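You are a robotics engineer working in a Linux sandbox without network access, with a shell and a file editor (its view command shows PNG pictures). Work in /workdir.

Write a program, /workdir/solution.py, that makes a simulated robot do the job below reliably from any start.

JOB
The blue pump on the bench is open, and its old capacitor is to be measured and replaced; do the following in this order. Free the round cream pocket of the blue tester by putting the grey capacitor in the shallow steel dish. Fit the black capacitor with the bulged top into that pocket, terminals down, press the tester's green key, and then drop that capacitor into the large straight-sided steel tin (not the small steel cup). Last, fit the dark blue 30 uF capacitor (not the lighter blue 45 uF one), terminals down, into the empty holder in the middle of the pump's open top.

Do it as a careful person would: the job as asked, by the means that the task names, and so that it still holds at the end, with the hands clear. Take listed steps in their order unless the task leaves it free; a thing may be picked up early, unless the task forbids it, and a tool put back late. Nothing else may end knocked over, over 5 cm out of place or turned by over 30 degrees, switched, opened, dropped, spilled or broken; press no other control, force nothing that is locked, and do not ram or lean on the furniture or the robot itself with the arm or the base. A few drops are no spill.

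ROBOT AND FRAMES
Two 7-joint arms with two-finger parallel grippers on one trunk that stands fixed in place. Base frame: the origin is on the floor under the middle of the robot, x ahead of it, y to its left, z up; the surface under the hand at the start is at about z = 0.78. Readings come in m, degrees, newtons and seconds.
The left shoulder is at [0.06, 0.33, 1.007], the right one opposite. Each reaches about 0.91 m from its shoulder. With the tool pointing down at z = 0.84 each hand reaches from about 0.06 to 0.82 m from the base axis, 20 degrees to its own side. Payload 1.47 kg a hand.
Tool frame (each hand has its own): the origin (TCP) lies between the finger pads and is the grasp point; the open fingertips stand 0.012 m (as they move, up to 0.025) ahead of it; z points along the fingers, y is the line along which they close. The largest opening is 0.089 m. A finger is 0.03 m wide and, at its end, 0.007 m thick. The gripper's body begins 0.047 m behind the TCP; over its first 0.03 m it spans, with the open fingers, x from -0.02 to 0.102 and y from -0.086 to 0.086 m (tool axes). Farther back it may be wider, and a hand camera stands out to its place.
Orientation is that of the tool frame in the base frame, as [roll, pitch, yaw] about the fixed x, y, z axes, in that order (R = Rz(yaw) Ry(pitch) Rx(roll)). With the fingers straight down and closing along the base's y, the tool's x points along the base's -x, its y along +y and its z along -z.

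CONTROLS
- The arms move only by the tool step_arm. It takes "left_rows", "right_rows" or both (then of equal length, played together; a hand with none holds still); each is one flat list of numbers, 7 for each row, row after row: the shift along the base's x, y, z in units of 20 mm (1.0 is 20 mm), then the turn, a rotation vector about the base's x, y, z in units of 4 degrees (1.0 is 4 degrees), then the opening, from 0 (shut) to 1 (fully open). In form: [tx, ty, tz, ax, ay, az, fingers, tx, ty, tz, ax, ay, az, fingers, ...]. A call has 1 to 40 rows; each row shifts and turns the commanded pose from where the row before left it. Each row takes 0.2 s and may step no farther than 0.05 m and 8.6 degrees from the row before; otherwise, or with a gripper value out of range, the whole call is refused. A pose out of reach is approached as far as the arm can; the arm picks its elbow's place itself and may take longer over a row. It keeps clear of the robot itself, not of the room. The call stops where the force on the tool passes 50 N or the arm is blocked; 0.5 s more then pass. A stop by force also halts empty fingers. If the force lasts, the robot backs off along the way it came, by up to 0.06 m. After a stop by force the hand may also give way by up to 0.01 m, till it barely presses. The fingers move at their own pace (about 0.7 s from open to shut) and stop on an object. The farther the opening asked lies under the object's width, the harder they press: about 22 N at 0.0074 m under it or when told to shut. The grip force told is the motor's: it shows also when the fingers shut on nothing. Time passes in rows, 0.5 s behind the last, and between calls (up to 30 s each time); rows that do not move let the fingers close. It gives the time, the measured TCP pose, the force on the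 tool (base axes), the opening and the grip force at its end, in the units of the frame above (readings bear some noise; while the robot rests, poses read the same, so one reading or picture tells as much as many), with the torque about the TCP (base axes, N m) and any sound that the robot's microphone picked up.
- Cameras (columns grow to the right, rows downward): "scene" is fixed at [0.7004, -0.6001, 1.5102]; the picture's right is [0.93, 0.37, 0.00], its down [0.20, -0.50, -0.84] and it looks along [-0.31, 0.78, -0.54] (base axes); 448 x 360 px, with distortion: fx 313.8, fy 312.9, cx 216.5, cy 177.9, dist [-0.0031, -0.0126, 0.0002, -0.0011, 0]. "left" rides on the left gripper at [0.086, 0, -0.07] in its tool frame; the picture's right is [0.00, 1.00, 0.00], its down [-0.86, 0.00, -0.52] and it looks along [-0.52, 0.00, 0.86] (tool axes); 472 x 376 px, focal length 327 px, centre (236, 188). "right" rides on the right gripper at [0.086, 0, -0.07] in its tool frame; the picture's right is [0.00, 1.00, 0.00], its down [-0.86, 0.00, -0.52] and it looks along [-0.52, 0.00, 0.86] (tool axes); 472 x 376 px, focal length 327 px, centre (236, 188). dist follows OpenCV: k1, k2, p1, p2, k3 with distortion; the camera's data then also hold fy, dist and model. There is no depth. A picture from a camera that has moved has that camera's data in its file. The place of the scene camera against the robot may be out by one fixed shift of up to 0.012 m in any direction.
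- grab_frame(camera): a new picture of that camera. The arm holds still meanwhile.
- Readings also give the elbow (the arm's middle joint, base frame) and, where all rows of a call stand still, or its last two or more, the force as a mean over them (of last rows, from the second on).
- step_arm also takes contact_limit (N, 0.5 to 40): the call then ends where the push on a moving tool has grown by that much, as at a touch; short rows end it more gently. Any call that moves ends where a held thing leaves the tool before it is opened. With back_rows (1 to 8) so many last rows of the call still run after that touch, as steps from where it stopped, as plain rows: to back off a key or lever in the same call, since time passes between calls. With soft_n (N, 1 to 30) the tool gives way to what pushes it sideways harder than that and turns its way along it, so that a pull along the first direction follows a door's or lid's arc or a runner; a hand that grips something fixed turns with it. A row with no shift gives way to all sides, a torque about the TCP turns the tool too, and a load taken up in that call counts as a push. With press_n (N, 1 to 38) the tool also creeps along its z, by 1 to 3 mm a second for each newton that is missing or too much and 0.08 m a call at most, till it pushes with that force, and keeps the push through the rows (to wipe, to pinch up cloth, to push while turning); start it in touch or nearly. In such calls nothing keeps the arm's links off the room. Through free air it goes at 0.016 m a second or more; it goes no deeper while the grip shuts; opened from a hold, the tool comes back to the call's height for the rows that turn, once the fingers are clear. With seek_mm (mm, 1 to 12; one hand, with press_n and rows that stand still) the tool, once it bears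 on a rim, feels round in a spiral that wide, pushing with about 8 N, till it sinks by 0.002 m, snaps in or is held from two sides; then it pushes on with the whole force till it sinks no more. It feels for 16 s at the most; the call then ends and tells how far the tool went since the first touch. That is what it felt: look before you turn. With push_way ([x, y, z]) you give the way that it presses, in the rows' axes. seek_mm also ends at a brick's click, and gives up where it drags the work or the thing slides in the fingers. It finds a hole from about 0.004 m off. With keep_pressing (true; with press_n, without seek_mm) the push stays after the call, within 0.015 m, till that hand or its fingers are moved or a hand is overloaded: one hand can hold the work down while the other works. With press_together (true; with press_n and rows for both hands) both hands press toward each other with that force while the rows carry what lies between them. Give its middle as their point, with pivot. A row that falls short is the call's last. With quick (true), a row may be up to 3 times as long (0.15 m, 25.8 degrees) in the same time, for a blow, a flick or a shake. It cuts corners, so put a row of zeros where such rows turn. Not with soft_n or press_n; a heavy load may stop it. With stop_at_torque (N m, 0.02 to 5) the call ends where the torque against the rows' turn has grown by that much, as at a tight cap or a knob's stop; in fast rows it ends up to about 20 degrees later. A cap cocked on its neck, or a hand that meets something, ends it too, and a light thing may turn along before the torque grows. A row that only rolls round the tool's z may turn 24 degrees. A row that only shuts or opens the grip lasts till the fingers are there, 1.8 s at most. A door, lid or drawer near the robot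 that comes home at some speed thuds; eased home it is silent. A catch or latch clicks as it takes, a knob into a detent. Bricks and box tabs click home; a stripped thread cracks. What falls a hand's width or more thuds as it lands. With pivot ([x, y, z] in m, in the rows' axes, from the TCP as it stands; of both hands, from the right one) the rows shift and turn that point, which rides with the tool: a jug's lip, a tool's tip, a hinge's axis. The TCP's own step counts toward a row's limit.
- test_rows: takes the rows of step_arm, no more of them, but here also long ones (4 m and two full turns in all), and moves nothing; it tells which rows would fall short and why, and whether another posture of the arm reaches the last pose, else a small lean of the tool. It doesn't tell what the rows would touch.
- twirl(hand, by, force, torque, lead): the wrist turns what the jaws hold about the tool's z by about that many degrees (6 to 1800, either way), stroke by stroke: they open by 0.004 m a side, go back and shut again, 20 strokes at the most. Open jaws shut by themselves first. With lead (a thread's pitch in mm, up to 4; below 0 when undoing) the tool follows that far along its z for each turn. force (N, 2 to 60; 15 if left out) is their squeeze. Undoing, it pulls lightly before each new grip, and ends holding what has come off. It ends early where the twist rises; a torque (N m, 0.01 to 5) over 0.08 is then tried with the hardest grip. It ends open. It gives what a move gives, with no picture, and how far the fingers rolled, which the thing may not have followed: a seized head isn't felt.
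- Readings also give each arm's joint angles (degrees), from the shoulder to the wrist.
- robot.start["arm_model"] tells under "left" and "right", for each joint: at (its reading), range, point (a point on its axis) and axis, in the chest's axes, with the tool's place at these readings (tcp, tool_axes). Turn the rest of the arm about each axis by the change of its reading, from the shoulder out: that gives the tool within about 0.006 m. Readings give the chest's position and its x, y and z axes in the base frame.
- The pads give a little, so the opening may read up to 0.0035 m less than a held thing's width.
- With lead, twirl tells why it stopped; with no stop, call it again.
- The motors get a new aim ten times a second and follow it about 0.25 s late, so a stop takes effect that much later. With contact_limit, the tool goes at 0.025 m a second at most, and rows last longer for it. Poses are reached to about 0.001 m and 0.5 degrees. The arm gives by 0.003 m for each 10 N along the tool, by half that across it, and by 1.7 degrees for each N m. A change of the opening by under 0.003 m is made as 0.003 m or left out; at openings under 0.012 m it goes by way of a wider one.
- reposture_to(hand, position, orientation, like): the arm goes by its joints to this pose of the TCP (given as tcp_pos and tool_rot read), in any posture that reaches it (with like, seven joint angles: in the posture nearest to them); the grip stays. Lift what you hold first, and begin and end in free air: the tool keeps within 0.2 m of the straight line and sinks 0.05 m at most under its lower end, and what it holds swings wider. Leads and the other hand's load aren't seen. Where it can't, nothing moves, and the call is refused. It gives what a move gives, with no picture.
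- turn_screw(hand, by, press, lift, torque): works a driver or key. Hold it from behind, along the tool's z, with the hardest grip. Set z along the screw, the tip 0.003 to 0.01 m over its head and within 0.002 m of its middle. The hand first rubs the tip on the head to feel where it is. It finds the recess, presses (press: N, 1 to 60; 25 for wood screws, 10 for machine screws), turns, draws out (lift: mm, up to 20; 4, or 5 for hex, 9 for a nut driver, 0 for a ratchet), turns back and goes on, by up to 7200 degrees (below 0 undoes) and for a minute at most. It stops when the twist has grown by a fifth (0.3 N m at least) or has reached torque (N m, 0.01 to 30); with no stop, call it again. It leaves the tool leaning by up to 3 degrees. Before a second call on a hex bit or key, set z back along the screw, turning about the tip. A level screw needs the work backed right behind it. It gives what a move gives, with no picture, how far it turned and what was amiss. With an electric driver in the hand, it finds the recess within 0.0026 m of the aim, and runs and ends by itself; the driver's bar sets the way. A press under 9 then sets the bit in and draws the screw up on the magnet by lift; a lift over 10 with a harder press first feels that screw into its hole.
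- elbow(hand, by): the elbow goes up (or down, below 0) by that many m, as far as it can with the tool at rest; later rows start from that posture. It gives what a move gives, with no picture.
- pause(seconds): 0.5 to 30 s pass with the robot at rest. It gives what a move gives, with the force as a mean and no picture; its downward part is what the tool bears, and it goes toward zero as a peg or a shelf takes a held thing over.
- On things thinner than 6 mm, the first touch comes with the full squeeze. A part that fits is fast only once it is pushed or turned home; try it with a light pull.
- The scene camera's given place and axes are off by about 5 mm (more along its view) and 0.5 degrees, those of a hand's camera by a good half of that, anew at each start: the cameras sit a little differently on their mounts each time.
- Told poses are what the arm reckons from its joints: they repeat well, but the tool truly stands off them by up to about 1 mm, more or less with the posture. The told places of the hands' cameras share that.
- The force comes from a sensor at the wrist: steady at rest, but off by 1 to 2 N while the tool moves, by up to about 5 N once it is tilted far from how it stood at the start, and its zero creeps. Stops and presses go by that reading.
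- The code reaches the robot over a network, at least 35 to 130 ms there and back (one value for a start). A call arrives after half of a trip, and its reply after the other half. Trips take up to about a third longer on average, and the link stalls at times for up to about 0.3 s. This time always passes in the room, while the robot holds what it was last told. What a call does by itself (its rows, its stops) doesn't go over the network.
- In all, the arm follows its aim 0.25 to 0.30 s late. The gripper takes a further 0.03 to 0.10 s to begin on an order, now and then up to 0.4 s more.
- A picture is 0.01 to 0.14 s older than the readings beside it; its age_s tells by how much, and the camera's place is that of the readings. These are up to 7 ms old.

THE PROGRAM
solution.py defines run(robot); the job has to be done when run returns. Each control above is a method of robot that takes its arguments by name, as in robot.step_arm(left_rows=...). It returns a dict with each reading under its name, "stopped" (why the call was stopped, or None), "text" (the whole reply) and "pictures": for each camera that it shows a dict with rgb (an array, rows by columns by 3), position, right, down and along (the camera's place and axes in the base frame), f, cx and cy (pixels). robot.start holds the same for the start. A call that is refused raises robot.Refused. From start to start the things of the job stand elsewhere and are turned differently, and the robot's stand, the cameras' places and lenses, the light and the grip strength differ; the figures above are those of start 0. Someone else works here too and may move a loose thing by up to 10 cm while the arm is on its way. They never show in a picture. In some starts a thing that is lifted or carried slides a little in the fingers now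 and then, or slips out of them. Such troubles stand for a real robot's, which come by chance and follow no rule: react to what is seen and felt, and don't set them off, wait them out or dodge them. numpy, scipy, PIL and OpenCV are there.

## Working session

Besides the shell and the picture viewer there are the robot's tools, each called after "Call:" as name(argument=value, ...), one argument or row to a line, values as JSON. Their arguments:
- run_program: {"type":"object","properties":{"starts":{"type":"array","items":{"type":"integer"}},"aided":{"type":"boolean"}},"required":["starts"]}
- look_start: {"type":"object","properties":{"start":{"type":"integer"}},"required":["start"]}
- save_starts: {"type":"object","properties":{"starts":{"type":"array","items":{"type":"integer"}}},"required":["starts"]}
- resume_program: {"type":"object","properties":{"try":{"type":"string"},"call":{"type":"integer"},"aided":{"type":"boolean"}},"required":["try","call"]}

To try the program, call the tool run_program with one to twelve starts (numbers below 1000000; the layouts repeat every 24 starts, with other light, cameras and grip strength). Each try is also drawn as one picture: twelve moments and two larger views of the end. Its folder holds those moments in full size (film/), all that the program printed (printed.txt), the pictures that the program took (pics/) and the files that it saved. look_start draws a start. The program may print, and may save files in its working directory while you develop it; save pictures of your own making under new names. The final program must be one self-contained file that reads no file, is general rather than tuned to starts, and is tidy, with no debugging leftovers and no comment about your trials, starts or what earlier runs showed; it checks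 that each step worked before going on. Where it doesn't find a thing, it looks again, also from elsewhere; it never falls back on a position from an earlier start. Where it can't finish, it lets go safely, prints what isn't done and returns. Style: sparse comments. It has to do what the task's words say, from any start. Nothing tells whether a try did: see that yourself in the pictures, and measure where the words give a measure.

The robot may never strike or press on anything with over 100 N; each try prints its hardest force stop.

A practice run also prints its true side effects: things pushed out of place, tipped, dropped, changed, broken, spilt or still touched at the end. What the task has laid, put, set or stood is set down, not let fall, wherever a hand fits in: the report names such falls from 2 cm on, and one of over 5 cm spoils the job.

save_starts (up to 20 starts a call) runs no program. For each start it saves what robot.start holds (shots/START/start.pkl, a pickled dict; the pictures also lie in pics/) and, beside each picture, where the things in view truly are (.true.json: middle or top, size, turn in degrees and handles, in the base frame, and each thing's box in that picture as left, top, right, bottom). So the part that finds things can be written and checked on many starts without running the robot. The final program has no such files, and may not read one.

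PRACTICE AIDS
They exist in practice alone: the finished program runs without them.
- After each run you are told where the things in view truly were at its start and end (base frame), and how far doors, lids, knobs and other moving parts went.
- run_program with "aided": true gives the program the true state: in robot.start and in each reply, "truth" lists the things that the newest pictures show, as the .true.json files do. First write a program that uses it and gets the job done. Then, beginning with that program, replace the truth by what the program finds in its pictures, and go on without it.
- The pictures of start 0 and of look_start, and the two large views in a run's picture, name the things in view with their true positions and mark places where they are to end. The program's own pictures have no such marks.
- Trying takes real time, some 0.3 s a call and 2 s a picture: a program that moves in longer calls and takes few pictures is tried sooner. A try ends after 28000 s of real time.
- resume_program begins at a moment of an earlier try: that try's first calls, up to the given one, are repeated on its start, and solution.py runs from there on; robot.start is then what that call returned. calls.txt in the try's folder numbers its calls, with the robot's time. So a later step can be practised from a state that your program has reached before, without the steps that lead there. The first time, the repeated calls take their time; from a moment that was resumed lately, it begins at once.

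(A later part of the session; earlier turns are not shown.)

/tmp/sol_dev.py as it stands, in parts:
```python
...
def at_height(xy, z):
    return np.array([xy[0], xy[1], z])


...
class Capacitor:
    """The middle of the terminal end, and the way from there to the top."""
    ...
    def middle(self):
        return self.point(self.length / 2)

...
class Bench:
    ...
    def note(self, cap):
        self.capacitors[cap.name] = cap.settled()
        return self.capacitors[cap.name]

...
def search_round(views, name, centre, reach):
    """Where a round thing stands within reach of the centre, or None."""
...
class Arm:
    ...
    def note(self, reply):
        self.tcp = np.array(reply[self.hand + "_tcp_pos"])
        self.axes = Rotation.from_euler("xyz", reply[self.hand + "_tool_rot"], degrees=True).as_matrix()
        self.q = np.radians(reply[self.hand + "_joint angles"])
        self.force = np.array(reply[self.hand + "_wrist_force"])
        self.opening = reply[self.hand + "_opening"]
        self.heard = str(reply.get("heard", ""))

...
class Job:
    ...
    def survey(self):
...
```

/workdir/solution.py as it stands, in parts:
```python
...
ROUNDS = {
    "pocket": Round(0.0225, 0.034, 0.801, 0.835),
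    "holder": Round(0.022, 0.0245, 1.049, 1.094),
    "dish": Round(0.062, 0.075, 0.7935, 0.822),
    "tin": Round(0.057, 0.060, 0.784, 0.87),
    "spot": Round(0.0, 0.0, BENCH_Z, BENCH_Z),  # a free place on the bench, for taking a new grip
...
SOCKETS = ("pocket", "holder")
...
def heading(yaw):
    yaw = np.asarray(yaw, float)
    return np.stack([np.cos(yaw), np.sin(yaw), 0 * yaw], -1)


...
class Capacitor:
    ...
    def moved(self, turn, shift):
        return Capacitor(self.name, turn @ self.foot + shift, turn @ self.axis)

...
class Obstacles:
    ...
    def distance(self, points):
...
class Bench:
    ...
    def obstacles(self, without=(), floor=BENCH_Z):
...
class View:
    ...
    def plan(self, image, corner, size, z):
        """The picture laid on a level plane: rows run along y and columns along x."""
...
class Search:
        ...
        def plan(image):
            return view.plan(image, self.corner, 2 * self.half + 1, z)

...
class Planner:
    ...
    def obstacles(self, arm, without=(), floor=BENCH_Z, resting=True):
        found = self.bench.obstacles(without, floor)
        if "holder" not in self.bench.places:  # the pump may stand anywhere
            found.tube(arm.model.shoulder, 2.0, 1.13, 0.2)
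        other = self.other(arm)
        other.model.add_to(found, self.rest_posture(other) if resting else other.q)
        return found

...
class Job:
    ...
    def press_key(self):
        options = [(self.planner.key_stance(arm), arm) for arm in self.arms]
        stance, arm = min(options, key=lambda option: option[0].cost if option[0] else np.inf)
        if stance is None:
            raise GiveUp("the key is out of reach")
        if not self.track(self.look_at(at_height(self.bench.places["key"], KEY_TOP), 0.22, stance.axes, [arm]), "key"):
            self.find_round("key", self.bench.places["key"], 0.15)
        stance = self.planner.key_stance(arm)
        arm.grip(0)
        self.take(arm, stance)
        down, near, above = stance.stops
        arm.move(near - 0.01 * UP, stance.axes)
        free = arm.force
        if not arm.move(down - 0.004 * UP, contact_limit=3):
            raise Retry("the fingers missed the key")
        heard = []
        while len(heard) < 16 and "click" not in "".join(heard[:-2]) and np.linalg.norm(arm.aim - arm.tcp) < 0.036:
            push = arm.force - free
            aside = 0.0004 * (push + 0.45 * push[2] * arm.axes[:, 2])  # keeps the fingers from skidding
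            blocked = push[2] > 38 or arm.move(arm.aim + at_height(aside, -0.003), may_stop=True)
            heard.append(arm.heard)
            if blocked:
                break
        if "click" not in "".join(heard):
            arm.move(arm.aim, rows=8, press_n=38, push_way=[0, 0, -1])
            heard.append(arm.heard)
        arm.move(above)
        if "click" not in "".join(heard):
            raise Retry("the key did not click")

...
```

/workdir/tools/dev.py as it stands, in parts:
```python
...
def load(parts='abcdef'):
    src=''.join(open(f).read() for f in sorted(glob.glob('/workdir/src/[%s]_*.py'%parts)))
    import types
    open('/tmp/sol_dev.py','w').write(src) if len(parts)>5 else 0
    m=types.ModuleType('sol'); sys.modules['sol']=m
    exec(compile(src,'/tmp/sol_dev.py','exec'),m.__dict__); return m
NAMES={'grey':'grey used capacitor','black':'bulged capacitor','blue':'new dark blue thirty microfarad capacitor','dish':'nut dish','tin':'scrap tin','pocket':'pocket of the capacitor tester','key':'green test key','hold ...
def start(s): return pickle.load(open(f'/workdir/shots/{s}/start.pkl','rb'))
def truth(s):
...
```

Call:
save_starts(
  starts=[1040,1041,1042,1043,1044,1045,1046,1047,1048,1049,1050,1051,1052,1053,1054,1055,1056,1057,1058,1059],
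)

```text
shots/1040: start.pkl, pics/000_scene.true.json, pics/000_right.true.json, pics/000_left.true.json
shots/1041: start.pkl, pics/000_scene.true.json, pics/000_right.true.json, pics/000_left.true.json
shots/1042: start.pkl, pics/000_scene.true.json, pics/000_right.true.json, pics/000_left.true.json
shots/1043: start.pkl, pics/000_scene.true.json, pics/000_right.true.json, pics/000_left.true.json
shots/1044: start.pkl, pics/000_scene.true.json, pics/000_right.true.json, pics/000_left.true.json
shots/1045: start.pkl, pics/000_scene.true.json, pics/000_right.true.json, pics/000_left.true.json
shots/1046: start.pkl, pics/000_scene.true.json, pics/000_right.true.json, pics/000_left.true.json
shots/1047: start.pkl, pics/000_scene.true.json, pics/000_right.true.json, pics/000_left.true.json
shots/1048: start.pkl, pics/000_scene.true.json, pics/000_right.true.json, pics/000_left.true.json
shots/1049: start.pkl, pics/000_scene.true.json, pics/000_right.true.json, pics/000_left.true.json
shots/1050: start.pkl, pics/000_scene.true.json, pics/000_right.true.json, pics/000_left.true.json
shots/1051: start.pkl, pics/000_scene.true.json, pics/000_right.true.json, pics/000_left.true.json
shots/1052: start.pkl, pics/000_scene.true.json, pics/000_right.true.json, pics/000_left.true.json
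shots/1053: start.pkl, pics/000_scene.true.json, pics/000_right.true.json, pics/000_left.true.json
shots/1054: start.pkl, pics/000_scene.true.json, pics/000_right.true.json, pics/000_left.true.json
shots/1055: start.pkl, pics/000_scene.true.json, pics/000_right.true.json, pics/000_left.true.json
shots/1056: start.pkl, pics/000_scene.true.json, pics/000_right.true.json, pics/000_left.true.json
shots/1057: start.pkl, pics/000_scene.true.json, pics/000_right.true.json, pics/000_left.true.json
shots/1058: start.pkl, pics/000_scene.true.json, pics/000_right.true.json, pics/000_left.true.json
shots/1059: start.pkl, pics/000_scene.true.json, pics/000_right.true.json, pics/000_left.true.json
```

```bash
cd /workdir && cat > tools/t_survey.py <<'EOF'
import os; os.environ['OMP_NUM_THREADS']=os.environ['OPENBLAS_NUM_THREADS']='1'
import sys; sys.path.insert(0,'tools')
from dev import *
import cv2; cv2.setNumThreads(1)
S=load('abcdef')
for s in range(int(sys.argv[1]),int(sys.argv[2])):
    class R: pass
    R.start=start(s); J=S.Job(R); P=truth(s%24); B=J.bench; toured=[]
    P2=truth(s) if 0 else P
    def find_round(name,near,reach,views=()):
        p=S.search_round(views,name,near,reach)
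        if p is None: toured.append(name); p=P[name]
        B.places[name]=p
    J.find_round=find_round
    def fc(name): toured.append(name); return B.note(S.Capacitor(name,S.at_height(P[name],.78),S.UP))
    J.find_capacitor=fc
    J.survey()
    E={k:np.linalg.norm(v-P[k]) for k,v in B.places.items()}; E.update({k:np.linalg.norm(c.middle[:2]-P[k]) for k,c in B.capacitors.items() if k!='grey'})
    print(s,'%.0f'%(1000*max(E.values())),' '.join(toured),' '.join('BAD-%s-%.0f'%(k,1000*e) for k,e in E.items() if e>.008),end=' | ',flush=True)
EOF
(python tools/t_survey.py 1000 1030 > /tmp/s1.txt 2>&1 &); python tools/t_survey.py 1030 1060 > /tmp/s2.txt 2>&1; sleep 15; cat /tmp/s1.txt /tmp/s2.txt
```

```text
1000 4 holder  | 1001 6   | 1002 2 holder  | 1003 2 holder  | 1004 4   | 1005 2 key holder  | 1006 6 holder  | 1007 3   | 1008 5 holder  | 1009 4   | 1010 3 holder  | 1011 3 holder  | 1012 5 holder  | 1013 5   | 1014 4 holder  | 1015 3 holder  | 1016 2 holder  | 1017 3 holder  | 1018 2   | 1019 5 tin  | 1020 3   | 1021 6   | 1022 3 holder  | 1023 4   | 1024 4 key holder  | 1025 2   | 1026 3 holder  | 1027 5   | 1028 4   | 1029 3 key holder  | 1030 5 holder  | 1031 2   | 1032 7 holder  | 1033 4   | 1034 5 holder  | 1035 6 holder  | 1036 7 holder  | 1037 5   | 1038 4 holder  | 1039 5 holder  | 1040 4 holder  | 1041 3   | 1042 1   | 1043 3   | 1044 3   | 1045 3 holder  | 1046 3 holder  | 1047 2   | 1048 6 holder  | 1049 4   | 1050 2 holder  | 1051 2   | 1052 2   | 1053 7 key holder  | 1054 2 holder  | 1055 5   | 1056 2 holder  | 1057 2   | 1058 4 holder  | 1059 3   | 
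```

```bash
cd /workdir && cat src/[a-f]_*.py tools/logger.py > solution.py && python -c "import ast;ast.parse(open('solution.py').read())"
```

```text
(no output)
```

Call:
run_program(
  starts=[45,1005,1024,1029,1053,1019,53,54,55,56,57,58],
  aided=true,
)

```text
start 45: the program ran to its end; ended at 225 s after 149 calls; force stops 0; side effects: none; picture: runs/024_start45/film.png
truly, at the start (base frame, m): grey used capacitor middle [0.718, -0.555, 0.843], turned -135.0 degrees; nut dish middle [0.342, -0.474, 0.801], turned 1.0 degrees; bulged capacitor middle [0.484, -0.376, 0.825], turned -63.0 degrees; pocket of the capacitor tester top [0.718, -0.555, 0.801], turned -135.0 degrees; green test key middle [0.651, -0.622, 0.836], slid to -0.0 (shut 0.0, open 0.004); scrap tin middle [0.651, -0.113, 0.825], turned -58.0 degrees; new dark blue thirty microfarad capacitor middle [0.531, -0.291, 0.822], turned -80.0 degrees
truly, at the end (base frame, m): grey used capacitor middle [0.341, -0.476, 0.836], turned -72.0 degrees; nut dish middle [0.342, -0.474, 0.801], turned 1.0 degrees; bulged capacitor middle [0.673, -0.104, 0.832], turned -62.0 degrees; green test key middle [0.651, -0.622, 0.836], slid to -0.0 (shut 0.0, open 0.004); scrap tin middle [0.652, -0.112, 0.825], turned -58.0 degrees; new dark blue thirty microfarad capacitor middle [0.877, -0.254, 1.091], turned -60.0 degrees
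truly, parts that move: green test key slides from 0 (shut) to 4 (open) mm: -0 at the start, -0 to 3.4 on the way, -0 at the end; orange breaker lever turns from -32 (shut) to 32 (open) degrees: -32 at the start, -32 to -32 on the way, -32 at the end; right bench drawer slides from 0 (shut) to 330 (open) mm: 0 at the start, 0 to 0 on the way, 0 at the end; blue pump impeller turns from 0 (shut) to 360 (open) degrees: 0 at the start, 0 to 0 on the way, 0 at the end
135 reposture_to REFUSED it found no way there; nothing moved
The job is done.

start 1005: the program ran to its end; ended at 286 s after 173 calls; force stops 0; side effects: none; picture: runs/024_start1005/film.png
truly, at the start (base frame, m): grey used capacitor middle [0.718, -0.555, 0.843], turned -135.0 degrees; nut dish middle [0.342, -0.474, 0.801], turned 1.0 degrees; bulged capacitor middle [0.484, -0.376, 0.825], turned -63.0 degrees; pocket of the capacitor tester top [0.718, -0.555, 0.801], turned -135.0 degrees; green test key middle [0.651, -0.622, 0.836], slid to -0.0 (shut 0.0, open 0.004); scrap tin middle [0.651, -0.113, 0.825], turned -58.0 degrees; new dark blue thirty microfarad capacitor middle [0.531, -0.291, 0.822], turned -80.0 degrees
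truly, at the end (base frame, m): grey used capacitor middle [0.341, -0.475, 0.836], turned -71.0 degrees; nut dish middle [0.342, -0.474, 0.801], turned 1.0 degrees; bulged capacitor middle [0.668, -0.099, 0.832], turned -60.0 degrees; pocket of the capacitor tester top [0.718, -0.555, 0.801], turned -135.0 degrees; green test key middle [0.651, -0.622, 0.836], slid to -0.0 (shut 0.0, open 0.004); scrap tin middle [0.651, -0.113, 0.825], turned -58.0 degrees; new dark blue thirty microfarad capacitor middle [0.876, -0.255, 1.091], turned -72.0 degrees
truly, parts that move: green test key slides from 0 (shut) to 4 (open) mm: -0 at the start, -0 to 3.5 on the way, -0 at the end; orange breaker lever turns from -32 (shut) to 32 (open) degrees: -32 at the start, -32 to -32 on the way, -32 at the end; right bench drawer slides from 0 (shut) to 330 (open) mm: 0 at the start, 0 to 0 on the way, 0 at the end; blue pump impeller turns from 0 (shut) to 360 (open) degrees: 0 at the start, 0 to 0 on the way, 0 at the end
the blue capacitor slipped out of the fingers
159 reposture_to REFUSED it found no way there; nothing moved
The job is done.

start 1024: the program ran to its end; ended at 236 s after 148 calls; force stops 0; side effects: none; picture: runs/024_start1024/film.png
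truly, at the start (base frame, m): grey used capacitor middle [0.515, -0.7, 0.843], turned -180.0 degrees; nut dish middle [0.344, -0.483, 0.801], turned 59.0 degrees; bulged capacitor middle [0.489, -0.619, 0.825], turned 133.0 degrees; pocket of the capacitor tester top [0.515, -0.7, 0.801], turned -180.0 degrees; green test key middle [0.42, -0.7, 0.836], slid to -0.0 (shut 0.0, open 0.004); scrap tin middle [0.743, -0.326, 0.825], turned 87.0 degrees; new dark blue thirty microfarad capacitor middle [0.543, -0.382, 0.822], turned -110.0 degrees
truly, at the end (base frame, m): grey used capacitor middle [0.344, -0.484, 0.836], turned -179.0 degrees; nut dish middle [0.344, -0.483, 0.801], turned 60.0 degrees; bulged capacitor middle [0.743, -0.327, 0.829], turned -96.0 degrees; pocket of the capacitor tester top [0.515, -0.7, 0.801], turned -180.0 degrees; green test key middle [0.42, -0.7, 0.836], slid to -0.0 (shut 0.0, open 0.004); scrap tin middle [0.743, -0.326, 0.825], turned 87.0 degrees; new dark blue thirty microfarad capacitor middle [0.84, -0.601, 1.091], turned -117.0 degrees
truly, parts that move: green test key slides from 0 (shut) to 4 (open) mm: -0 at the start, -0 to 4 on the way, -0 at the end; orange breaker lever turns from -32 (shut) to 32 (open) degrees: -32 at the start, -32 to -32 on the way, -32 at the end; right bench drawer slides from 0 (shut) to 330 (open) mm: 0 at the start, 0 to 0 on the way, 0 at the end; blue pump impeller turns from 0 (shut) to 360 (open) degrees: 0 at the start, 0 to 0 on the way, 0 at the end
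134 reposture_to REFUSED it found no way there; nothing moved
The job is done.

start 1029: the program ran to its end; ended at 282 s after 166 calls; force stops 0; side effects: none; picture: runs/024_start1029/film.png
truly, at the start (base frame, m): grey used capacitor middle [0.718, -0.555, 0.843], turned -135.0 degrees; nut dish middle [0.342, -0.474, 0.801], turned 1.0 degrees; bulged capacitor middle [0.484, -0.376, 0.825], turned -63.0 degrees; pocket of the capacitor tester top [0.718, -0.555, 0.801], turned -135.0 degrees; green test key middle [0.651, -0.622, 0.836], slid to -0.0 (shut 0.0, open 0.004); scrap tin middle [0.651, -0.113, 0.825], turned -58.0 degrees; new dark blue thirty microfarad capacitor middle [0.531, -0.291, 0.822], turned -80.0 degrees; blue pump capacitor holder top [0.877, -0.254, 1.049], turned -135.0 degrees
truly, at the end (base frame, m): grey used capacitor middle [0.342, -0.474, 0.836], turned -71.0 degrees; nut dish middle [0.342, -0.474, 0.801], turned 1.0 degrees; bulged capacitor middle [0.649, -0.114, 0.829], turned 64.0 degrees; pocket of the capacitor tester top [0.718, -0.555, 0.801], turned -135.0 degrees; green test key middle [0.651, -0.622, 0.836], slid to -0.0 (shut 0.0, open 0.004); scrap tin middle [0.651, -0.113, 0.825], turned -58.0 degrees; new dark blue thirty microfarad capacitor middle [0.878, -0.254, 1.091], turned -59.0 degrees
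truly, parts that move: green test key slides from 0 (shut) to 4 (open) mm: -0 at the start, -0 to 4 on the way, -0 at the end; blue pump impeller turns from 0 (shut) to 360 (open) degrees: 0 at the start, 0 to 0 on the way, 0 at the end
the black capacitor slipped out of the fingers
152 reposture_to REFUSED it found no way there; nothing moved
The job is done.

start 1053: the program ran to its end; ended at 232 s after 150 calls; force stops 0; side effects: none; picture: runs/024_start1053/film.png
truly, at the start (base frame, m): grey used capacitor middle [0.718, -0.555, 0.843], turned -135.0 degrees; nut dish middle [0.342, -0.474, 0.801], turned 1.0 degrees; bulged capacitor middle [0.484, -0.376, 0.825], turned -63.0 degrees; pocket of the capacitor tester top [0.718, -0.555, 0.801], turned -135.0 degrees; green test key middle [0.651, -0.622, 0.836], slid to -0.0 (shut 0.0, open 0.004); scrap tin middle [0.651, -0.113, 0.825], turned -58.0 degrees; new dark blue thirty microfarad capacitor middle [0.531, -0.291, 0.822], turned -80.0 degrees; blue pump capacitor holder top [0.877, -0.254, 1.049], turned -135.0 degrees
truly, at the end (base frame, m): grey used capacitor middle [0.342, -0.475, 0.836], turned -73.0 degrees; nut dish middle [0.342, -0.474, 0.801], turned 1.0 degrees; bulged capacitor middle [0.67, -0.12, 0.829], turned -96.0 degrees; pocket of the capacitor tester top [0.718, -0.555, 0.801], turned -135.0 degrees; green test key middle [0.651, -0.622, 0.836], slid to -0.0 (shut 0.0, open 0.004); scrap tin middle [0.651, -0.113, 0.825], turned -58.0 degrees; new dark blue thirty microfarad capacitor middle [0.877, -0.255, 1.091], turned -60.0 degrees
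truly, parts that move: green test key slides from 0 (shut) to 4 (open) mm: -0 at the start, -0 to 3.4 on the way, -0 at the end; orange breaker lever turns from -32 (shut) to 32 (open) degrees: -32 at the start, -32 to -32 on the way, -32 at the end; blue pump impeller turns from 0 (shut) to 360 (open) degrees: 0 at the start, 0 to 0 on the way, 0 at the end
136 reposture_to REFUSED it found no way there; nothing moved
The job is done.

start 1019: the program ran to its end; ended at 201 s after 121 calls; force stops 0; side effects: none; picture: runs/024_start1019/film.png
truly, at the start (base frame, m): grey used capacitor middle [0.7, -0.285, 0.843], turned -90.0 degrees; nut dish middle [0.513, -0.43, 0.801], turned 0.0 degrees; bulged capacitor middle [0.454, -0.294, 0.825], turned 5.0 degrees; pocket of the capacitor tester top [0.7, -0.285, 0.801], turned -90.0 degrees; green test key middle [0.7, -0.38, 0.836], slid to -0.0 (shut 0.0, open 0.004); scrap tin middle [0.401, 0.099, 0.825], turned 40.0 degrees; new dark blue thirty microfarad capacitor middle [0.449, -0.122, 0.822], turned 75.0 degrees; blue submersible pump middle [0.598, 0.001, 0.947], turned -90.0 degrees
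truly, at the end (base frame, m): grey used capacitor middle [0.513, -0.431, 0.836], turned -104.0 degrees; nut dish middle [0.513, -0.43, 0.801], turned 0.0 degrees; bulged capacitor middle [0.425, 0.103, 0.832], turned 33.0 degrees; pocket of the capacitor tester top [0.7, -0.285, 0.801], turned -90.0 degrees; green test key middle [0.7, -0.38, 0.836], slid to -0.0 (shut 0.0, open 0.004); scrap tin middle [0.401, 0.099, 0.825], turned 40.0 degrees; new dark blue thirty microfarad capacitor middle [0.599, 0.039, 1.091], turned 50.0 degrees; blue pump capacitor holder top [0.6, 0.04, 1.049], turned -90.0 degrees
truly, parts that move: green test key slides from 0 (shut) to 4 (open) mm: -0 at the start, -0 to 4 on the way, -0 at the end
The job is done.

start 53: the program ran to its end; ended at 378 s after 201 calls; force stops 0; side effects: none; picture: runs/024_start53/film.png
truly, at the start (base frame, m): grey used capacitor middle [0.65, -0.135, 0.843], turned -90.0 degrees; nut dish middle [0.416, -0.336, 0.801], turned -87.0 degrees; bulged capacitor middle [0.431, -0.185, 0.825], turned -177.0 degrees; pocket of the capacitor tester top [0.65, -0.135, 0.801], turned -90.0 degrees; green test key middle [0.65, -0.23, 0.836], slid to -0.0 (shut 0.0, open 0.004); scrap tin middle [0.346, 0.15, 0.825], turned -52.0 degrees; new dark blue thirty microfarad capacitor middle [0.397, 0.028, 0.822], turned -109.0 degrees; blue submersible pump middle [0.548, 0.151, 0.947], turned -90.0 degrees
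truly, at the end (base frame, m): grey used capacitor middle [0.416, -0.336, 0.836], turned -144.0 degrees; nut dish middle [0.416, -0.336, 0.801], turned -87.0 degrees; green test key middle [0.65, -0.23, 0.836], slid to -0.0 (shut 0.0, open 0.004); scrap tin middle [0.346, 0.15, 0.825], turned -52.0 degrees; new dark blue thirty microfarad capacitor middle [0.551, 0.19, 1.091], turned -20.0 degrees
truly, parts that move: green test key slides from 0 (shut) to 4 (open) mm: -0 at the start, -0 to 3.7 on the way, -0 at the end; blue pump impeller turns from 0 (shut) to 360 (open) degrees: 0 at the start, 0 to 0 on the way, 0 at the end; orange breaker lever turns from -32 (shut) to 32 (open) degrees: -32 at the start, -32 to -32 on the way, -32 at the end; right bench drawer slides from 0 (shut) to 330 (open) mm: 0 at the start, 0 to 0 on the way, 0 at the end
the grey capacitor slipped out of the fingers
the grey capacitor slipped out of the fingers
the black capacitor slipped out of the fingers
the black capacitor slipped out of the fingers
The job is done.

start 54: the program ran to its end; ended at 183 s after 114 calls; force stops 0; side effects: none; picture: runs/024_start54/film.png
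truly, at the start (base frame, m): grey used capacitor middle [0.7, 0.115, 0.843], turned -90.0 degrees; nut dish middle [0.527, -0.114, 0.801], turned 121.0 degrees; bulged capacitor middle [0.487, 0.036, 0.825], turned 174.0 degrees; pocket of the capacitor tester top [0.7, 0.115, 0.801], turned -90.0 degrees; green test key middle [0.7, 0.02, 0.836], slid to -0.0 (shut 0.0, open 0.004); scrap tin middle [0.374, 0.434, 0.825], turned -127.0 degrees; new dark blue thirty microfarad capacitor middle [0.432, 0.171, 0.822], turned 71.0 degrees
truly, at the end (base frame, m): grey used capacitor middle [0.527, -0.114, 0.836], turned -119.0 degrees; nut dish middle [0.527, -0.114, 0.801], turned 121.0 degrees; bulged capacitor middle [0.374, 0.434, 0.829], turned 158.0 degrees; pocket of the capacitor tester top [0.7, 0.115, 0.801], turned -90.0 degrees; green test key middle [0.7, 0.02, 0.836], slid to -0.0 (shut 0.0, open 0.004); scrap tin middle [0.374, 0.434, 0.825], turned -127.0 degrees; new dark blue thirty microfarad capacitor middle [0.602, 0.44, 1.091], turned 113.0 degrees
truly, parts that move: green test key slides from 0 (shut) to 4 (open) mm: -0 at the start, -0 to 3.6 on the way, -0 at the end; orange breaker lever turns from -32 (shut) to 32 (open) degrees: -32 at the start, -32 to -32 on the way, -32 at the end; blue pump impeller turns from 0 (shut) to 360 (open) degrees: 0 at the start, 0 to 0 on the way, 0 at the end; right bench drawer slides from 0 (shut) to 330 (open) mm: 0 at the start, 0 to 0 on the way, 0 at the end
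The job is done.

start 55: the program ran to its end; ended at 218 s after 135 calls; force stops 0; side effects: none; picture: runs/024_start55/film.png
truly, at the start (base frame, m): grey used capacitor middle [0.75, 0.165, 0.843], turned -90.0 degrees; nut dish middle [0.517, -0.028, 0.801], turned -162.0 degrees; bulged capacitor middle [0.438, 0.156, 0.825], turned 10.0 degrees; pocket of the capacitor tester top [0.75, 0.165, 0.801], turned -90.0 degrees; green test key middle [0.75, 0.07, 0.836], slid to -0.0 (shut 0.0, open 0.004); scrap tin middle [0.374, 0.528, 0.825], turned -76.0 degrees; new dark blue thirty microfarad capacitor middle [0.478, 0.312, 0.822], turned 28.0 degrees
truly, at the end (base frame, m): nut dish middle [0.517, -0.028, 0.801], turned -162.0 degrees; bulged capacitor middle [0.39, 0.544, 0.832], turned 98.0 degrees; pocket of the capacitor tester top [0.75, 0.165, 0.801], turned -90.0 degrees; green test key middle [0.75, 0.07, 0.836], slid to -0.0 (shut 0.0, open 0.004); scrap tin middle [0.375, 0.529, 0.825], turned -76.0 degrees; new dark blue thirty microfarad capacitor middle [0.651, 0.49, 1.091], turned 43.0 degrees
truly, parts that move: green test key slides from 0 (shut) to 4 (open) mm: -0 at the start, -0 to 3.9 on the way, -0 at the end; orange breaker lever turns from -32 (shut) to 32 (open) degrees: -32 at the start, -32 to -32 on the way, -32 at the end; blue pump impeller turns from 0 (shut) to 360 (open) degrees: 0 at the start, 0 to 0 on the way, 0 at the end; right bench drawer slides from 0 (shut) to 330 (open) mm: 0 at the start, 0 to 0 on the way, 0 at the end
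the grey capacitor slipped out of the fingers
The job is done.

start 56: the program ran to its end; ended at 174 s after 113 calls; force stops 0; side effects: none; picture: runs/024_start56/film.png
truly, at the start (base frame, m): grey used capacitor middle [0.7, 0.215, 0.843], turned -90.0 degrees; nut dish middle [0.561, 0.084, 0.801], turned 4.0 degrees; bulged capacitor middle [0.5, 0.246, 0.825], turned 36.0 degrees; pocket of the capacitor tester top [0.7, 0.215, 0.801], turned -90.0 degrees; green test key middle [0.7, 0.12, 0.836], slid to -0.0 (shut 0.0, open 0.004); scrap tin middle [0.307, 0.562, 0.825], turned -108.0 degrees; new dark blue thirty microfarad capacitor middle [0.418, 0.359, 0.822], turned -171.0 degrees
truly, at the end (base frame, m): grey used capacitor middle [0.562, 0.084, 0.836], turned -101.0 degrees; nut dish middle [0.561, 0.084, 0.801], turned 4.0 degrees; bulged capacitor middle [0.323, 0.579, 0.832], turned 115.0 degrees; pocket of the capacitor tester top [0.7, 0.215, 0.801], turned -90.0 degrees; green test key middle [0.7, 0.12, 0.836], slid to -0.0 (shut 0.0, open 0.004); scrap tin middle [0.308, 0.563, 0.825], turned -109.0 degrees; new dark blue thirty microfarad capacitor middle [0.602, 0.541, 1.091], turned -150.0 degrees
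truly, parts that move: green test key slides from 0 (shut) to 4 (open) mm: -0 at the start, -0 to 3.5 on the way, -0 at the end; right bench drawer slides from 0 (shut) to 330 (open) mm: 0 at the start, 0 to 0 on the way, 0 at the end
The job is done.

start 57: the program ran to its end; ended at 181 s after 117 calls; force stops 0; side effects: none; picture: runs/024_start57/film.png
truly, at the start (base frame, m): grey used capacitor middle [0.65, -0.035, 0.843], turned -90.0 degrees; nut dish middle [0.514, -0.19, 0.801], turned 89.0 degrees; bulged capacitor middle [0.514, -0.045, 0.825], turned 153.0 degrees; pocket of the capacitor tester top [0.65, -0.035, 0.801], turned -90.0 degrees; green test key middle [0.65, -0.13, 0.836], slid to -0.0 (shut 0.0, open 0.004); scrap tin middle [0.347, 0.326, 0.825], turned -168.0 degrees; new dark blue thirty microfarad capacitor middle [0.486, 0.064, 0.822], turned 35.0 degrees; blue pump capacitor holder top [0.55, 0.29, 1.049], turned -90.0 degrees
truly, at the end (base frame, m): grey used capacitor middle [0.515, -0.19, 0.836], turned -139.0 degrees; nut dish middle [0.514, -0.19, 0.801], turned 89.0 degrees; bulged capacitor middle [0.347, 0.325, 0.829], turned 168.0 degrees; pocket of the capacitor tester top [0.65, -0.035, 0.801], turned -90.0 degrees; green test key middle [0.65, -0.13, 0.836], slid to -0.0 (shut 0.0, open 0.004); scrap tin middle [0.347, 0.326, 0.825], turned -168.0 degrees; new dark blue thirty microfarad capacitor middle [0.549, 0.29, 1.091], turned 42.0 degrees; blue pump capacitor holder top [0.55, 0.29, 1.049], turned -90.0 degrees
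truly, parts that move: green test key slides from 0 (shut) to 4 (open) mm: -0 at the start, -0 to 3.6 on the way, -0 at the end; orange breaker lever turns from -32 (shut) to 32 (open) degrees: -32 at the start, -32 to -32 on the way, -32 at the end; blue pump impeller turns from 0 (shut) to 360 (open) degrees: 0 at the start, 0 to 0 on the way, 0 at the end
The job is done.

start 58: the program ran to its end; ended at 185 s after 116 calls; force stops 0; side effects: none; picture: runs/024_start58/film.png
truly, at the start (base frame, m): grey used capacitor middle [0.65, -0.035, 0.843], turned -90.0 degrees; nut dish middle [0.414, -0.185, 0.801], turned 101.0 degrees; bulged capacitor middle [0.431, 0.006, 0.825], turned -63.0 degrees; pocket of the capacitor tester top [0.65, -0.035, 0.801], turned -90.0 degrees; green test key middle [0.65, -0.13, 0.836], slid to -0.0 (shut 0.0, open 0.004); scrap tin middle [0.316, 0.2, 0.825], turned 19.0 degrees; new dark blue thirty microfarad capacitor middle [0.334, 0.041, 0.822], turned 2.0 degrees; blue pump capacitor holder top [0.55, 0.29, 1.049], turned -90.0 degrees
truly, at the end (base frame, m): grey used capacitor middle [0.415, -0.186, 0.836], turned -146.0 degrees; nut dish middle [0.414, -0.185, 0.801], turned 101.0 degrees; bulged capacitor middle [0.336, 0.214, 0.832], turned 29.0 degrees; pocket of the capacitor tester top [0.65, -0.035, 0.801], turned -90.0 degrees; green test key middle [0.65, -0.13, 0.836], slid to -0.0 (shut 0.0, open 0.004); scrap tin middle [0.318, 0.201, 0.825], turned 19.0 degrees; new dark blue thirty microfarad capacitor middle [0.549, 0.29, 1.091], turned 42.0 degrees
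truly, parts that move: green test key slides from 0 (shut) to 4 (open) mm: -0 at the start, -0 to 3.9 on the way, -0 at the end; orange breaker lever turns from -32 (shut) to 32 (open) degrees: -32 at the start, -32 to -32 on the way, -32 at the end; blue pump impeller turns from 0 (shut) to 360 (open) degrees: 0 at the start, 0 to 0 on the way, 0 at the end
The job is done.
```

```bash
cd /workdir && cat > tools/check.py <<'EOF'
"""end state from the last truth seen of each thing, and the slips with their landings"""
import sys,pickle,glob,numpy as np
sys.path.insert(0,'tools')
from dev import NAMES
for d in sys.argv[1:]:
    L=pickle.load(open(d+'/log.pkl','rb')); last={}; ev=[]; held=False; pend=None; t0=0; keyok=None
    for i,(n,kw,r,st) in enumerate(L):
        T=r.get('truth',[]); T=T['things'] if isinstance(T,dict) else T
        T={t['name']:t for t in T}
        if r.get('pictures'):
            for k,nm in NAMES.items():
                if nm in T: last[k]=T[nm]
            if pend and NAMES[pend] in T:
                t=T[NAMES[pend]]; ev[-1]+=' -> %s tilt %s'%(np.round(t['centre'],2),t.get('tilt')); pend=None
        h=kw.get('hand') or ('left' if 'left_rows' in kw else 'right')
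        if n in('step_arm','reposture_to'):
            o=r[h+'_opening']; g=r[h+'_grip_force']
            if 'grip' in st[:4] and 'pick' in st and .037<o<.044:
                held=True; t0=r['time_s']; p0=np.array(r[h+'_tcp_pos'])
                who=min(('grey','black','blue'),key=lambda k:np.linalg.norm(np.array(last[k]['centre'])-p0) if k in last else 9)
            elif held and o>.05: held=False
            elif held and o<.036:
                held=False; pend=who if last else None; p=np.array(r[h+'_tcp_pos'])
                ev.append('   %d %s lost in %s %.1fs after grip, up %.3f away %.3f'%(i,who,'/'.join(x for x in st[3::-1] if x not in('order','move','transfer')),r['time_s']-t0,p[2]-p0[2],np.linalg.norm((p-p0)[:2])))
    pos=lambda k:np.array(last[k].get('centre') or last[k]['top'])
    s=''
    if last:
        for c,t,lim in(('grey','dish',.045),('black','tin',.04),('blue','holder',.004)):
            ok=c in last and t in last and np.linalg.norm((pos(c)-pos(t))[:2])<lim and pos(c)[2]<{'dish':.84,'tin':.84,'holder':1.093}[t]
            s+=' '+c+(':ok' if ok else ':BAD')
    if ev or 'BAD' in s: print(d,s); print('\n'.join(ev))
EOF
python tools/check.py runs/024_* runs/020_* runs/014_*
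```

```text
runs/024_start1005  grey:ok black:ok blue:ok
   135 blue lost in pick 1.7s after grip, up 0.051 away 0.001 -> [ 0.53 -0.29  0.82] tilt 0
runs/024_start1029  grey:ok black:ok blue:ok
   71 black lost in pick 2.4s after grip, up 0.098 away 0.001 -> [ 0.47 -0.45  0.8 ] tilt 90
runs/024_start53  grey:ok black:ok blue:ok
   14 grey lost in pick 1.9s after grip, up 0.063 away 0.000 -> [ 0.65 -0.14  0.84] tilt 0
   38 grey lost in put/lower 8.8s after grip, up 0.073 away 0.308 -> [ 0.42 -0.34  0.84] tilt 0
   81 black lost in take/travel/swing 5.9s after grip, up 0.122 away 0.080 -> [ 0.44 -0.16  0.8 ] tilt 90
   102 black lost in take/travel/swing 9.9s after grip, up 0.196 away 0.089 -> [ 0.49 -0.14  0.82] tilt 0
runs/024_start55  grey:ok black:ok blue:ok
   20 grey lost in put/lower 10.4s after grip, up 0.041 away 0.304 -> [ 0.51 -0.03  0.84] tilt 0
runs/020_start48 
   45 grey lost in take/travel/swing 15.7s after grip, up 0.160 away 0.057
   63 grey lost in pick 2.1s after grip, up 0.085 away 0.000
runs/014_start29  grey:ok black:BAD blue:BAD
   76 black lost in travel/lift_clear 3.4s after grip, up 0.100 away 0.001 -> [ 0.65 -0.14  0.85] tilt 0
   95 black lost in travel/lift_clear 3.4s after grip, up 0.111 away 0.000 -> [ 0.52 -0.05  0.8 ] tilt 90
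   148 black lost in travel/lift_clear 3.0s after grip, up 0.101 away 0.000 -> [0.49 0.02 0.8 ] tilt 90
runs/014_start32  grey:ok black:ok blue:ok
   38 black lost in travel/lift_clear 3.4s after grip, up 0.081 away 0.001 -> [0.5  0.25 0.82] tilt 0
runs/014_start34  grey:ok black:ok blue:ok
   65 black lost in travel/lift_clear 3.3s after grip, up 0.104 away 0.001 -> [ 0.48 -0.02  0.82] tilt 0
runs/014_start39  grey:ok black:ok blue:ok
   124 blue lost in pick 1.7s after grip, up 0.040 away 0.001 -> [ 0.48 -0.22  0.82] tilt 0
runs/014_start40  grey:ok black:ok blue:BAD
   106 blue lost in put/lower 16.8s after grip, up 0.033 away 0.007
```

```bash
cd /workdir && cat > tools/inject2.py <<'EOF'

_st={'done':set()}
def _rng(job):
    if 'rng' not in _st: _st['rng']=np.random.default_rng(int(job.robot.start['pictures']['left']['rgb'].sum()))
    return _st['rng']
def _once(k):
    if k in _st['done']: return False
    _st['done'].add(k); return True
def _shift(job,name,here):
    rng=_rng(job); ob=job.bench.obstacles([name],0)
    for _ in range(200):
        d=heading(rng.uniform(0,6.28))*rng.uniform(.02,.1)
        if name in('dish','tin') or ob.distance(at_height(here+d[:2],.82))>.06: break
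    print('SHIFT',name,d[:2].round(3)); return d
_transfer=Job.transfer
def _tr(self,name,target):
    if target in('dish','tin'): self.bench.places[target]=self.bench.places[target]+_shift(self,target,self.bench.places[target])[:2]
    return _transfer(self,name,target)
Job.transfer=_tr
_pick=Job.pick
def _pk(self,plan):
    n=plan.load.name; cap=self.bench.capacitors[n]
    if n!='grey' and cap.upright and cap.foot[2]<.79 and _rng(self).random()<.5 and _once(n):
        self.bench.note(cap.moved(np.eye(3),_shift(self,n,cap.foot[:2])))
    return _pick(self,plan)
Job.pick=_pk
_confirm=Job.confirm
def _cf(self,view,cap,tol):
    seen=_confirm(self,view,cap,tol)
    if tol==.02 and cap.name!='grey' and cap.foot[2]<.79 and _once(cap.name):
        seen=self.bench.note(seen.moved(np.eye(3),_shift(self,cap.name,seen.foot[:2])))
    return seen
Job.confirm=_cf
_lower=Job.lower
def _lw(self,arm,target,axes,z,**kw):
    if target in SOCKETS and abs(z-ROUNDS[target].rim-.005)<1e-6 and _once(target):
        d=heading(_rng(self).uniform(0,6.28))*_rng(self).uniform(.004,.0065); print('OFF',target,d[:2].round(4))
        self.bench.places[target]=self.bench.places[target]+d[:2]
        r=_lower(self,arm,target,axes,z,**kw); self.bench.places[target]=self.bench.places[target]-d[:2]; return r
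    return _lower(self,arm,target,axes,z,**kw)
Job.lower=_lw
EOF
cat src/[a-f]_*.py tools/inject2.py tools/logger.py | sed 's/while len(heard) < 16 and/while len(heard) < 2 and/' > solution.py && python -c "import ast;ast.parse(open('solution.py').read())"
```

```text
(no output)
```

Call:
run_program(
  starts=[59,60,61,62,63,64],
  aided=true,
)

```text
start 59: the program ran to its end; ended at 199 s after 133 calls; force stops 0; side effects: none; picture: runs/025_start59/film.png
truly, at the start (base frame, m): grey used capacitor middle [0.7, -0.285, 0.843], turned -90.0 degrees; nut dish middle [0.513, -0.43, 0.801], turned 0.0 degrees; bulged capacitor middle [0.454, -0.294, 0.825], turned 5.0 degrees; pocket of the capacitor tester top [0.7, -0.285, 0.801], turned -90.0 degrees; green test key middle [0.7, -0.38, 0.836], slid to -0.0 (shut 0.0, open 0.004); scrap tin middle [0.401, 0.099, 0.825], turned 40.0 degrees; new dark blue thirty microfarad capacitor middle [0.449, -0.122, 0.822], turned 75.0 degrees; blue submersible pump middle [0.598, 0.001, 0.947], turned -90.0 degrees; blue pump cord middle [0.646, -0.109, 0.923]
truly, at the end (base frame, m): grey used capacitor middle [0.514, -0.43, 0.836], turned -102.0 degrees; nut dish middle [0.513, -0.43, 0.801], turned 0.0 degrees; bulged capacitor middle [0.396, 0.103, 0.829], turned 63.0 degrees; pocket of the capacitor tester top [0.7, -0.285, 0.801], turned -90.0 degrees; green test key middle [0.7, -0.38, 0.836], slid to -0.0 (shut 0.0, open 0.004); scrap tin middle [0.401, 0.099, 0.825], turned 40.0 degrees; new dark blue thirty microfarad capacitor middle [0.599, 0.038, 1.091], turned 50.0 degrees
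truly, parts that move: green test key slides from 0 (shut) to 4 (open) mm: -0 at the start, -0 to 4 on the way, -0 at the end; orange breaker lever turns from -32 (shut) to 32 (open) degrees: -32 at the start, -32 to -32 on the way, -32 at the end
SHIFT dish [-0.055  0.02 ]
the dish has moved
SHIFT black [ 0.099 -0.002]
the black capacitor has moved
OFF pocket [ 0.0005 -0.0054]
SHIFT tin [ 0.052 -0.024]
the tin has moved
SHIFT blue [0.01  0.049]
the blue capacitor has moved
OFF holder [-0.0038 -0.0037]
The job is done.

start 60: the program ran to its end; ended at 208 s after 127 calls; force stops 0; side effects: none; picture: runs/025_start60/film.png
truly, at the start (base frame, m): grey used capacitor middle [0.7, -0.085, 0.843], turned -90.0 degrees; nut dish middle [0.564, -0.266, 0.801], turned 76.0 degrees; bulged capacitor middle [0.495, -0.017, 0.825], turned -126.0 degrees; pocket of the capacitor tester top [0.7, -0.085, 0.801], turned -90.0 degrees; green test key middle [0.7, -0.18, 0.836], slid to -0.0 (shut 0.0, open 0.004); scrap tin middle [0.356, 0.154, 0.825], turned 144.0 degrees; new dark blue thirty microfarad capacitor middle [0.395, 0.004, 0.822], turned 1.0 degrees; blue submersible pump middle [0.598, 0.201, 0.947], turned -90.0 degrees; blue pump cord middle [0.646, 0.091, 0.923]
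truly, at the end (base frame, m): grey used capacitor middle [0.564, -0.267, 0.836], turned -145.0 degrees; nut dish middle [0.564, -0.266, 0.801], turned 76.0 degrees; bulged capacitor middle [0.357, 0.153, 0.829], turned -77.0 degrees; pocket of the capacitor tester top [0.7, -0.085, 0.801], turned -90.0 degrees; green test key middle [0.7, -0.18, 0.836], slid to -0.0 (shut 0.0, open 0.004); scrap tin middle [0.356, 0.154, 0.825], turned 144.0 degrees; new dark blue thirty microfarad capacitor middle [0.601, 0.238, 1.091], turned 36.0 degrees
truly, parts that move: green test key slides from 0 (shut) to 4 (open) mm: -0 at the start, -0 to 4 on the way, -0 at the end; orange breaker lever turns from -32 (shut) to 32 (open) degrees: -32 at the start, -32 to -32 on the way, -32 at the end; right bench drawer slides from 0 (shut) to 330 (open) mm: 0 at the start, 0 to 0 on the way, 0 at the end; blue pump impeller turns from 0 (shut) to 360 (open) degrees: 0 at the start, 0 to 0 on the way, 0 at the end
SHIFT dish [-0.033  0.09 ]
the dish has moved
SHIFT black [-0.008 -0.053]
the black capacitor has moved
OFF pocket [-0.0044  0.0016]
SHIFT tin [ 0.085 -0.003]
the tin has moved
SHIFT blue [-0.092 -0.038]
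the blue capacitor has moved
OFF holder [ 0.0017 -0.006 ]
The job is done.

start 61: the program ran to its end; ended at 185 s after 119 calls; force stops 0; side effects: none; picture: runs/025_start61/film.png
truly, at the start (base frame, m): grey used capacitor middle [0.75, -0.435, 0.843], turned -90.0 degrees; nut dish middle [0.539, -0.625, 0.801], turned -83.0 degrees; bulged capacitor middle [0.448, -0.504, 0.825], turned 11.0 degrees; pocket of the capacitor tester top [0.75, -0.435, 0.801], turned -90.0 degrees; green test key middle [0.75, -0.53, 0.836], slid to -0.0 (shut 0.0, open 0.004); scrap tin middle [0.369, -0.214, 0.825], turned 64.0 degrees; new dark blue thirty microfarad capacitor middle [0.555, -0.333, 0.822], turned -96.0 degrees
truly, at the end (base frame, m): grey used capacitor middle [0.539, -0.625, 0.836], turned -107.0 degrees; nut dish middle [0.539, -0.625, 0.801], turned -83.0 degrees; bulged capacitor middle [0.395, -0.213, 0.832], turned 84.0 degrees; pocket of the capacitor tester top [0.75, -0.435, 0.801], turned -90.0 degrees; green test key middle [0.75, -0.53, 0.836], slid to -0.0 (shut 0.0, open 0.004); scrap tin middle [0.372, -0.214, 0.825], turned 64.0 degrees; new dark blue thirty microfarad capacitor middle [0.649, -0.111, 1.091], turned -90.0 degrees
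truly, parts that move: green test key slides from 0 (shut) to 4 (open) mm: -0 at the start, -0 to 4 on the way, -0 at the end; blue pump impeller turns from 0 (shut) to 360 (open) degrees: 0 at the start, 0 to 0 on the way, 0 at the end; right bench drawer slides from 0 (shut) to 330 (open) mm: 0 at the start, 0 to 0 on the way, 0 at the end
SHIFT dish [-0.011 -0.023]
the dish has moved
SHIFT black [-0.051  0.085]
the black capacitor has moved
OFF pocket [-0.0005  0.0046]
SHIFT tin [ 0.055 -0.054]
the tin has moved
SHIFT blue [ 0.02  -0.055]
the blue capacitor has moved
OFF holder [-0.0056 -0.0012]
The job is done.

start 62: the program ran to its end; ended at 213 s after 121 calls; force stops 0; side effects: none; picture: runs/025_start62/film.png
truly, at the start (base frame, m): grey used capacitor middle [0.65, -0.035, 0.843], turned -90.0 degrees; nut dish middle [0.51, -0.229, 0.801], turned 176.0 degrees; bulged capacitor middle [0.516, -0.106, 0.825], turned 83.0 degrees; pocket of the capacitor tester top [0.65, -0.035, 0.801], turned -90.0 degrees; green test key middle [0.65, -0.13, 0.836], slid to -0.0 (shut 0.0, open 0.004); scrap tin middle [0.295, 0.17, 0.825], turned -9.0 degrees; new dark blue thirty microfarad capacitor middle [0.368, 0.03, 0.822], turned -116.0 degrees; blue submersible pump middle [0.548, 0.251, 0.947], turned -90.0 degrees; blue pump cord middle [0.598, 0.139, 0.921]
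truly, at the end (base frame, m): grey used capacitor middle [0.51, -0.228, 0.836], turned -105.0 degrees; nut dish middle [0.51, -0.229, 0.801], turned 176.0 degrees; bulged capacitor middle [0.294, 0.169, 0.829], turned 111.0 degrees; pocket of the capacitor tester top [0.65, -0.035, 0.801], turned -90.0 degrees; scrap tin middle [0.295, 0.17, 0.825], turned -9.0 degrees; new dark blue thirty microfarad capacitor middle [0.552, 0.289, 1.091], turned -69.0 degrees
truly, parts that move: green test key slides from 0 (shut) to 4 (open) mm: -0 at the start, -0 to 4 on the way, -0 at the end; orange breaker lever turns from -32 (shut) to 32 (open) degrees: -32 at the start, -32 to -32 on the way, -32 at the end; blue pump impeller turns from 0 (shut) to 360 (open) degrees: -0 at the start, -0 to -0 on the way, -0 at the end; right bench drawer slides from 0 (shut) to 330 (open) mm: 0 at the start, 0 to 0 on the way, 0 at the end
SHIFT dish [ 0.04  -0.003]
the dish has moved
SHIFT black [-0.049  0.011]
the black capacitor has moved
OFF pocket [-0.0045  0.0015]
SHIFT tin [ 0.031 -0.057]
the tin has moved
SHIFT blue [-0.018 -0.045]
the blue capacitor has moved
OFF holder [0.006  0.0014]
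The job is done.

start 63: the program ran to its end; ended at 204 s after 126 calls; force stops 0; side effects: none; picture: runs/025_start63/film.png
truly, at the start (base frame, m): grey used capacitor middle [0.7, -0.235, 0.843], turned -90.0 degrees; nut dish middle [0.454, -0.471, 0.801], turned 150.0 degrees; bulged capacitor middle [0.579, -0.306, 0.825], turned -77.0 degrees; pocket of the capacitor tester top [0.7, -0.235, 0.801], turned -90.0 degrees; green test key middle [0.7, -0.33, 0.836], slid to -0.0 (shut 0.0, open 0.004); scrap tin middle [0.379, 0.026, 0.825], turned -144.0 degrees; new dark blue thirty microfarad capacitor middle [0.478, -0.22, 0.822], turned 62.0 degrees; blue pump capacitor holder top [0.6, 0.09, 1.049], turned -90.0 degrees; blue submersible pump middle [0.598, 0.051, 0.947], turned -90.0 degrees; blue pump cord middle [0.646, -0.059, 0.923]
truly, at the end (base frame, m): grey used capacitor middle [0.454, -0.471, 0.836], turned -122.0 degrees; nut dish middle [0.454, -0.471, 0.801], turned 150.0 degrees; bulged capacitor middle [0.4, 0.036, 0.832], turned -35.0 degrees; pocket of the capacitor tester top [0.7, -0.235, 0.801], turned -90.0 degrees; green test key middle [0.7, -0.33, 0.836], slid to -0.0 (shut 0.0, open 0.004); scrap tin middle [0.38, 0.026, 0.825], turned -144.0 degrees; new dark blue thirty microfarad capacitor middle [0.598, 0.09, 1.091], turned 83.0 degrees; blue pump capacitor holder top [0.6, 0.09, 1.049], turned -90.0 degrees
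truly, parts that move: green test key slides from 0 (shut) to 4 (open) mm: -0 at the start, -0 to 4 on the way, -0 at the end; blue pump impeller turns from 0 (shut) to 360 (open) degrees: 0 at the start, 0 to 0 on the way, 0 at the end
SHIFT dish [0.073 0.021]
the dish has moved
SHIFT black [-0.01   0.039]
the black capacitor has moved
OFF pocket [-0.0046 -0.0005]
SHIFT tin [-0.019  0.022]
the tin has moved
SHIFT blue [-0.073 -0.028]
the blue capacitor has moved
OFF holder [-0.0003 -0.0049]
The job is done.

start 64: the program ran to its end; ended at 281 s after 169 calls; force stops 0; side effects: none; picture: runs/025_start64/film.png
truly, at the start (base frame, m): grey used capacitor middle [0.515, -0.7, 0.843], turned 180.0 degrees; nut dish middle [0.344, -0.483, 0.801], turned 59.0 degrees; bulged capacitor middle [0.489, -0.619, 0.825], turned 133.0 degrees; pocket of the capacitor tester top [0.515, -0.7, 0.801], turned 180.0 degrees; green test key middle [0.42, -0.7, 0.836], slid to -0.0 (shut 0.0, open 0.004); scrap tin middle [0.743, -0.326, 0.825], turned 87.0 degrees; new dark blue thirty microfarad capacitor middle [0.543, -0.382, 0.822], turned -110.0 degrees
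truly, at the end (base frame, m): grey used capacitor middle [0.344, -0.483, 0.836], turned 106.0 degrees; nut dish middle [0.344, -0.483, 0.801], turned 59.0 degrees; bulged capacitor middle [0.755, -0.338, 0.829], turned -131.0 degrees; pocket of the capacitor tester top [0.515, -0.7, 0.801], turned 180.0 degrees; green test key middle [0.42, -0.7, 0.836], slid to -0.0 (shut 0.0, open 0.004); scrap tin middle [0.743, -0.326, 0.825], turned 87.0 degrees; new dark blue thirty microfarad capacitor middle [0.84, -0.6, 1.091], turned -112.0 degrees
truly, parts that move: green test key slides from 0 (shut) to 4 (open) mm: -0 at the start, -0 to 4 on the way, -0 at the end; orange breaker lever turns from -32 (shut) to 32 (open) degrees: -32 at the start, -32 to -32 on the way, -32 at the end; blue pump impeller turns from 0 (shut) to 360 (open) degrees: 0 at the start, 0 to 0 on the way, 0 at the end; right bench drawer slides from 0 (shut) to 330 (open) mm: 0 at the start, 0 to 0 on the way, 0 at the end
SHIFT dish [-0.028  0.039]
the dish has moved
SHIFT black [0.036 0.072]
the black capacitor has moved
OFF pocket [ 0.0027 -0.0038]
SHIFT tin [-0.072 -0.01 ]
the tin has moved
SHIFT blue [ 0.083 -0.019]
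the blue capacitor is not where it was
120 reposture_to REFUSED it found no way there; nothing moved
OFF holder [-0.0039 -0.0032]
the blue capacitor does not go down into the holder
The job is done.
```

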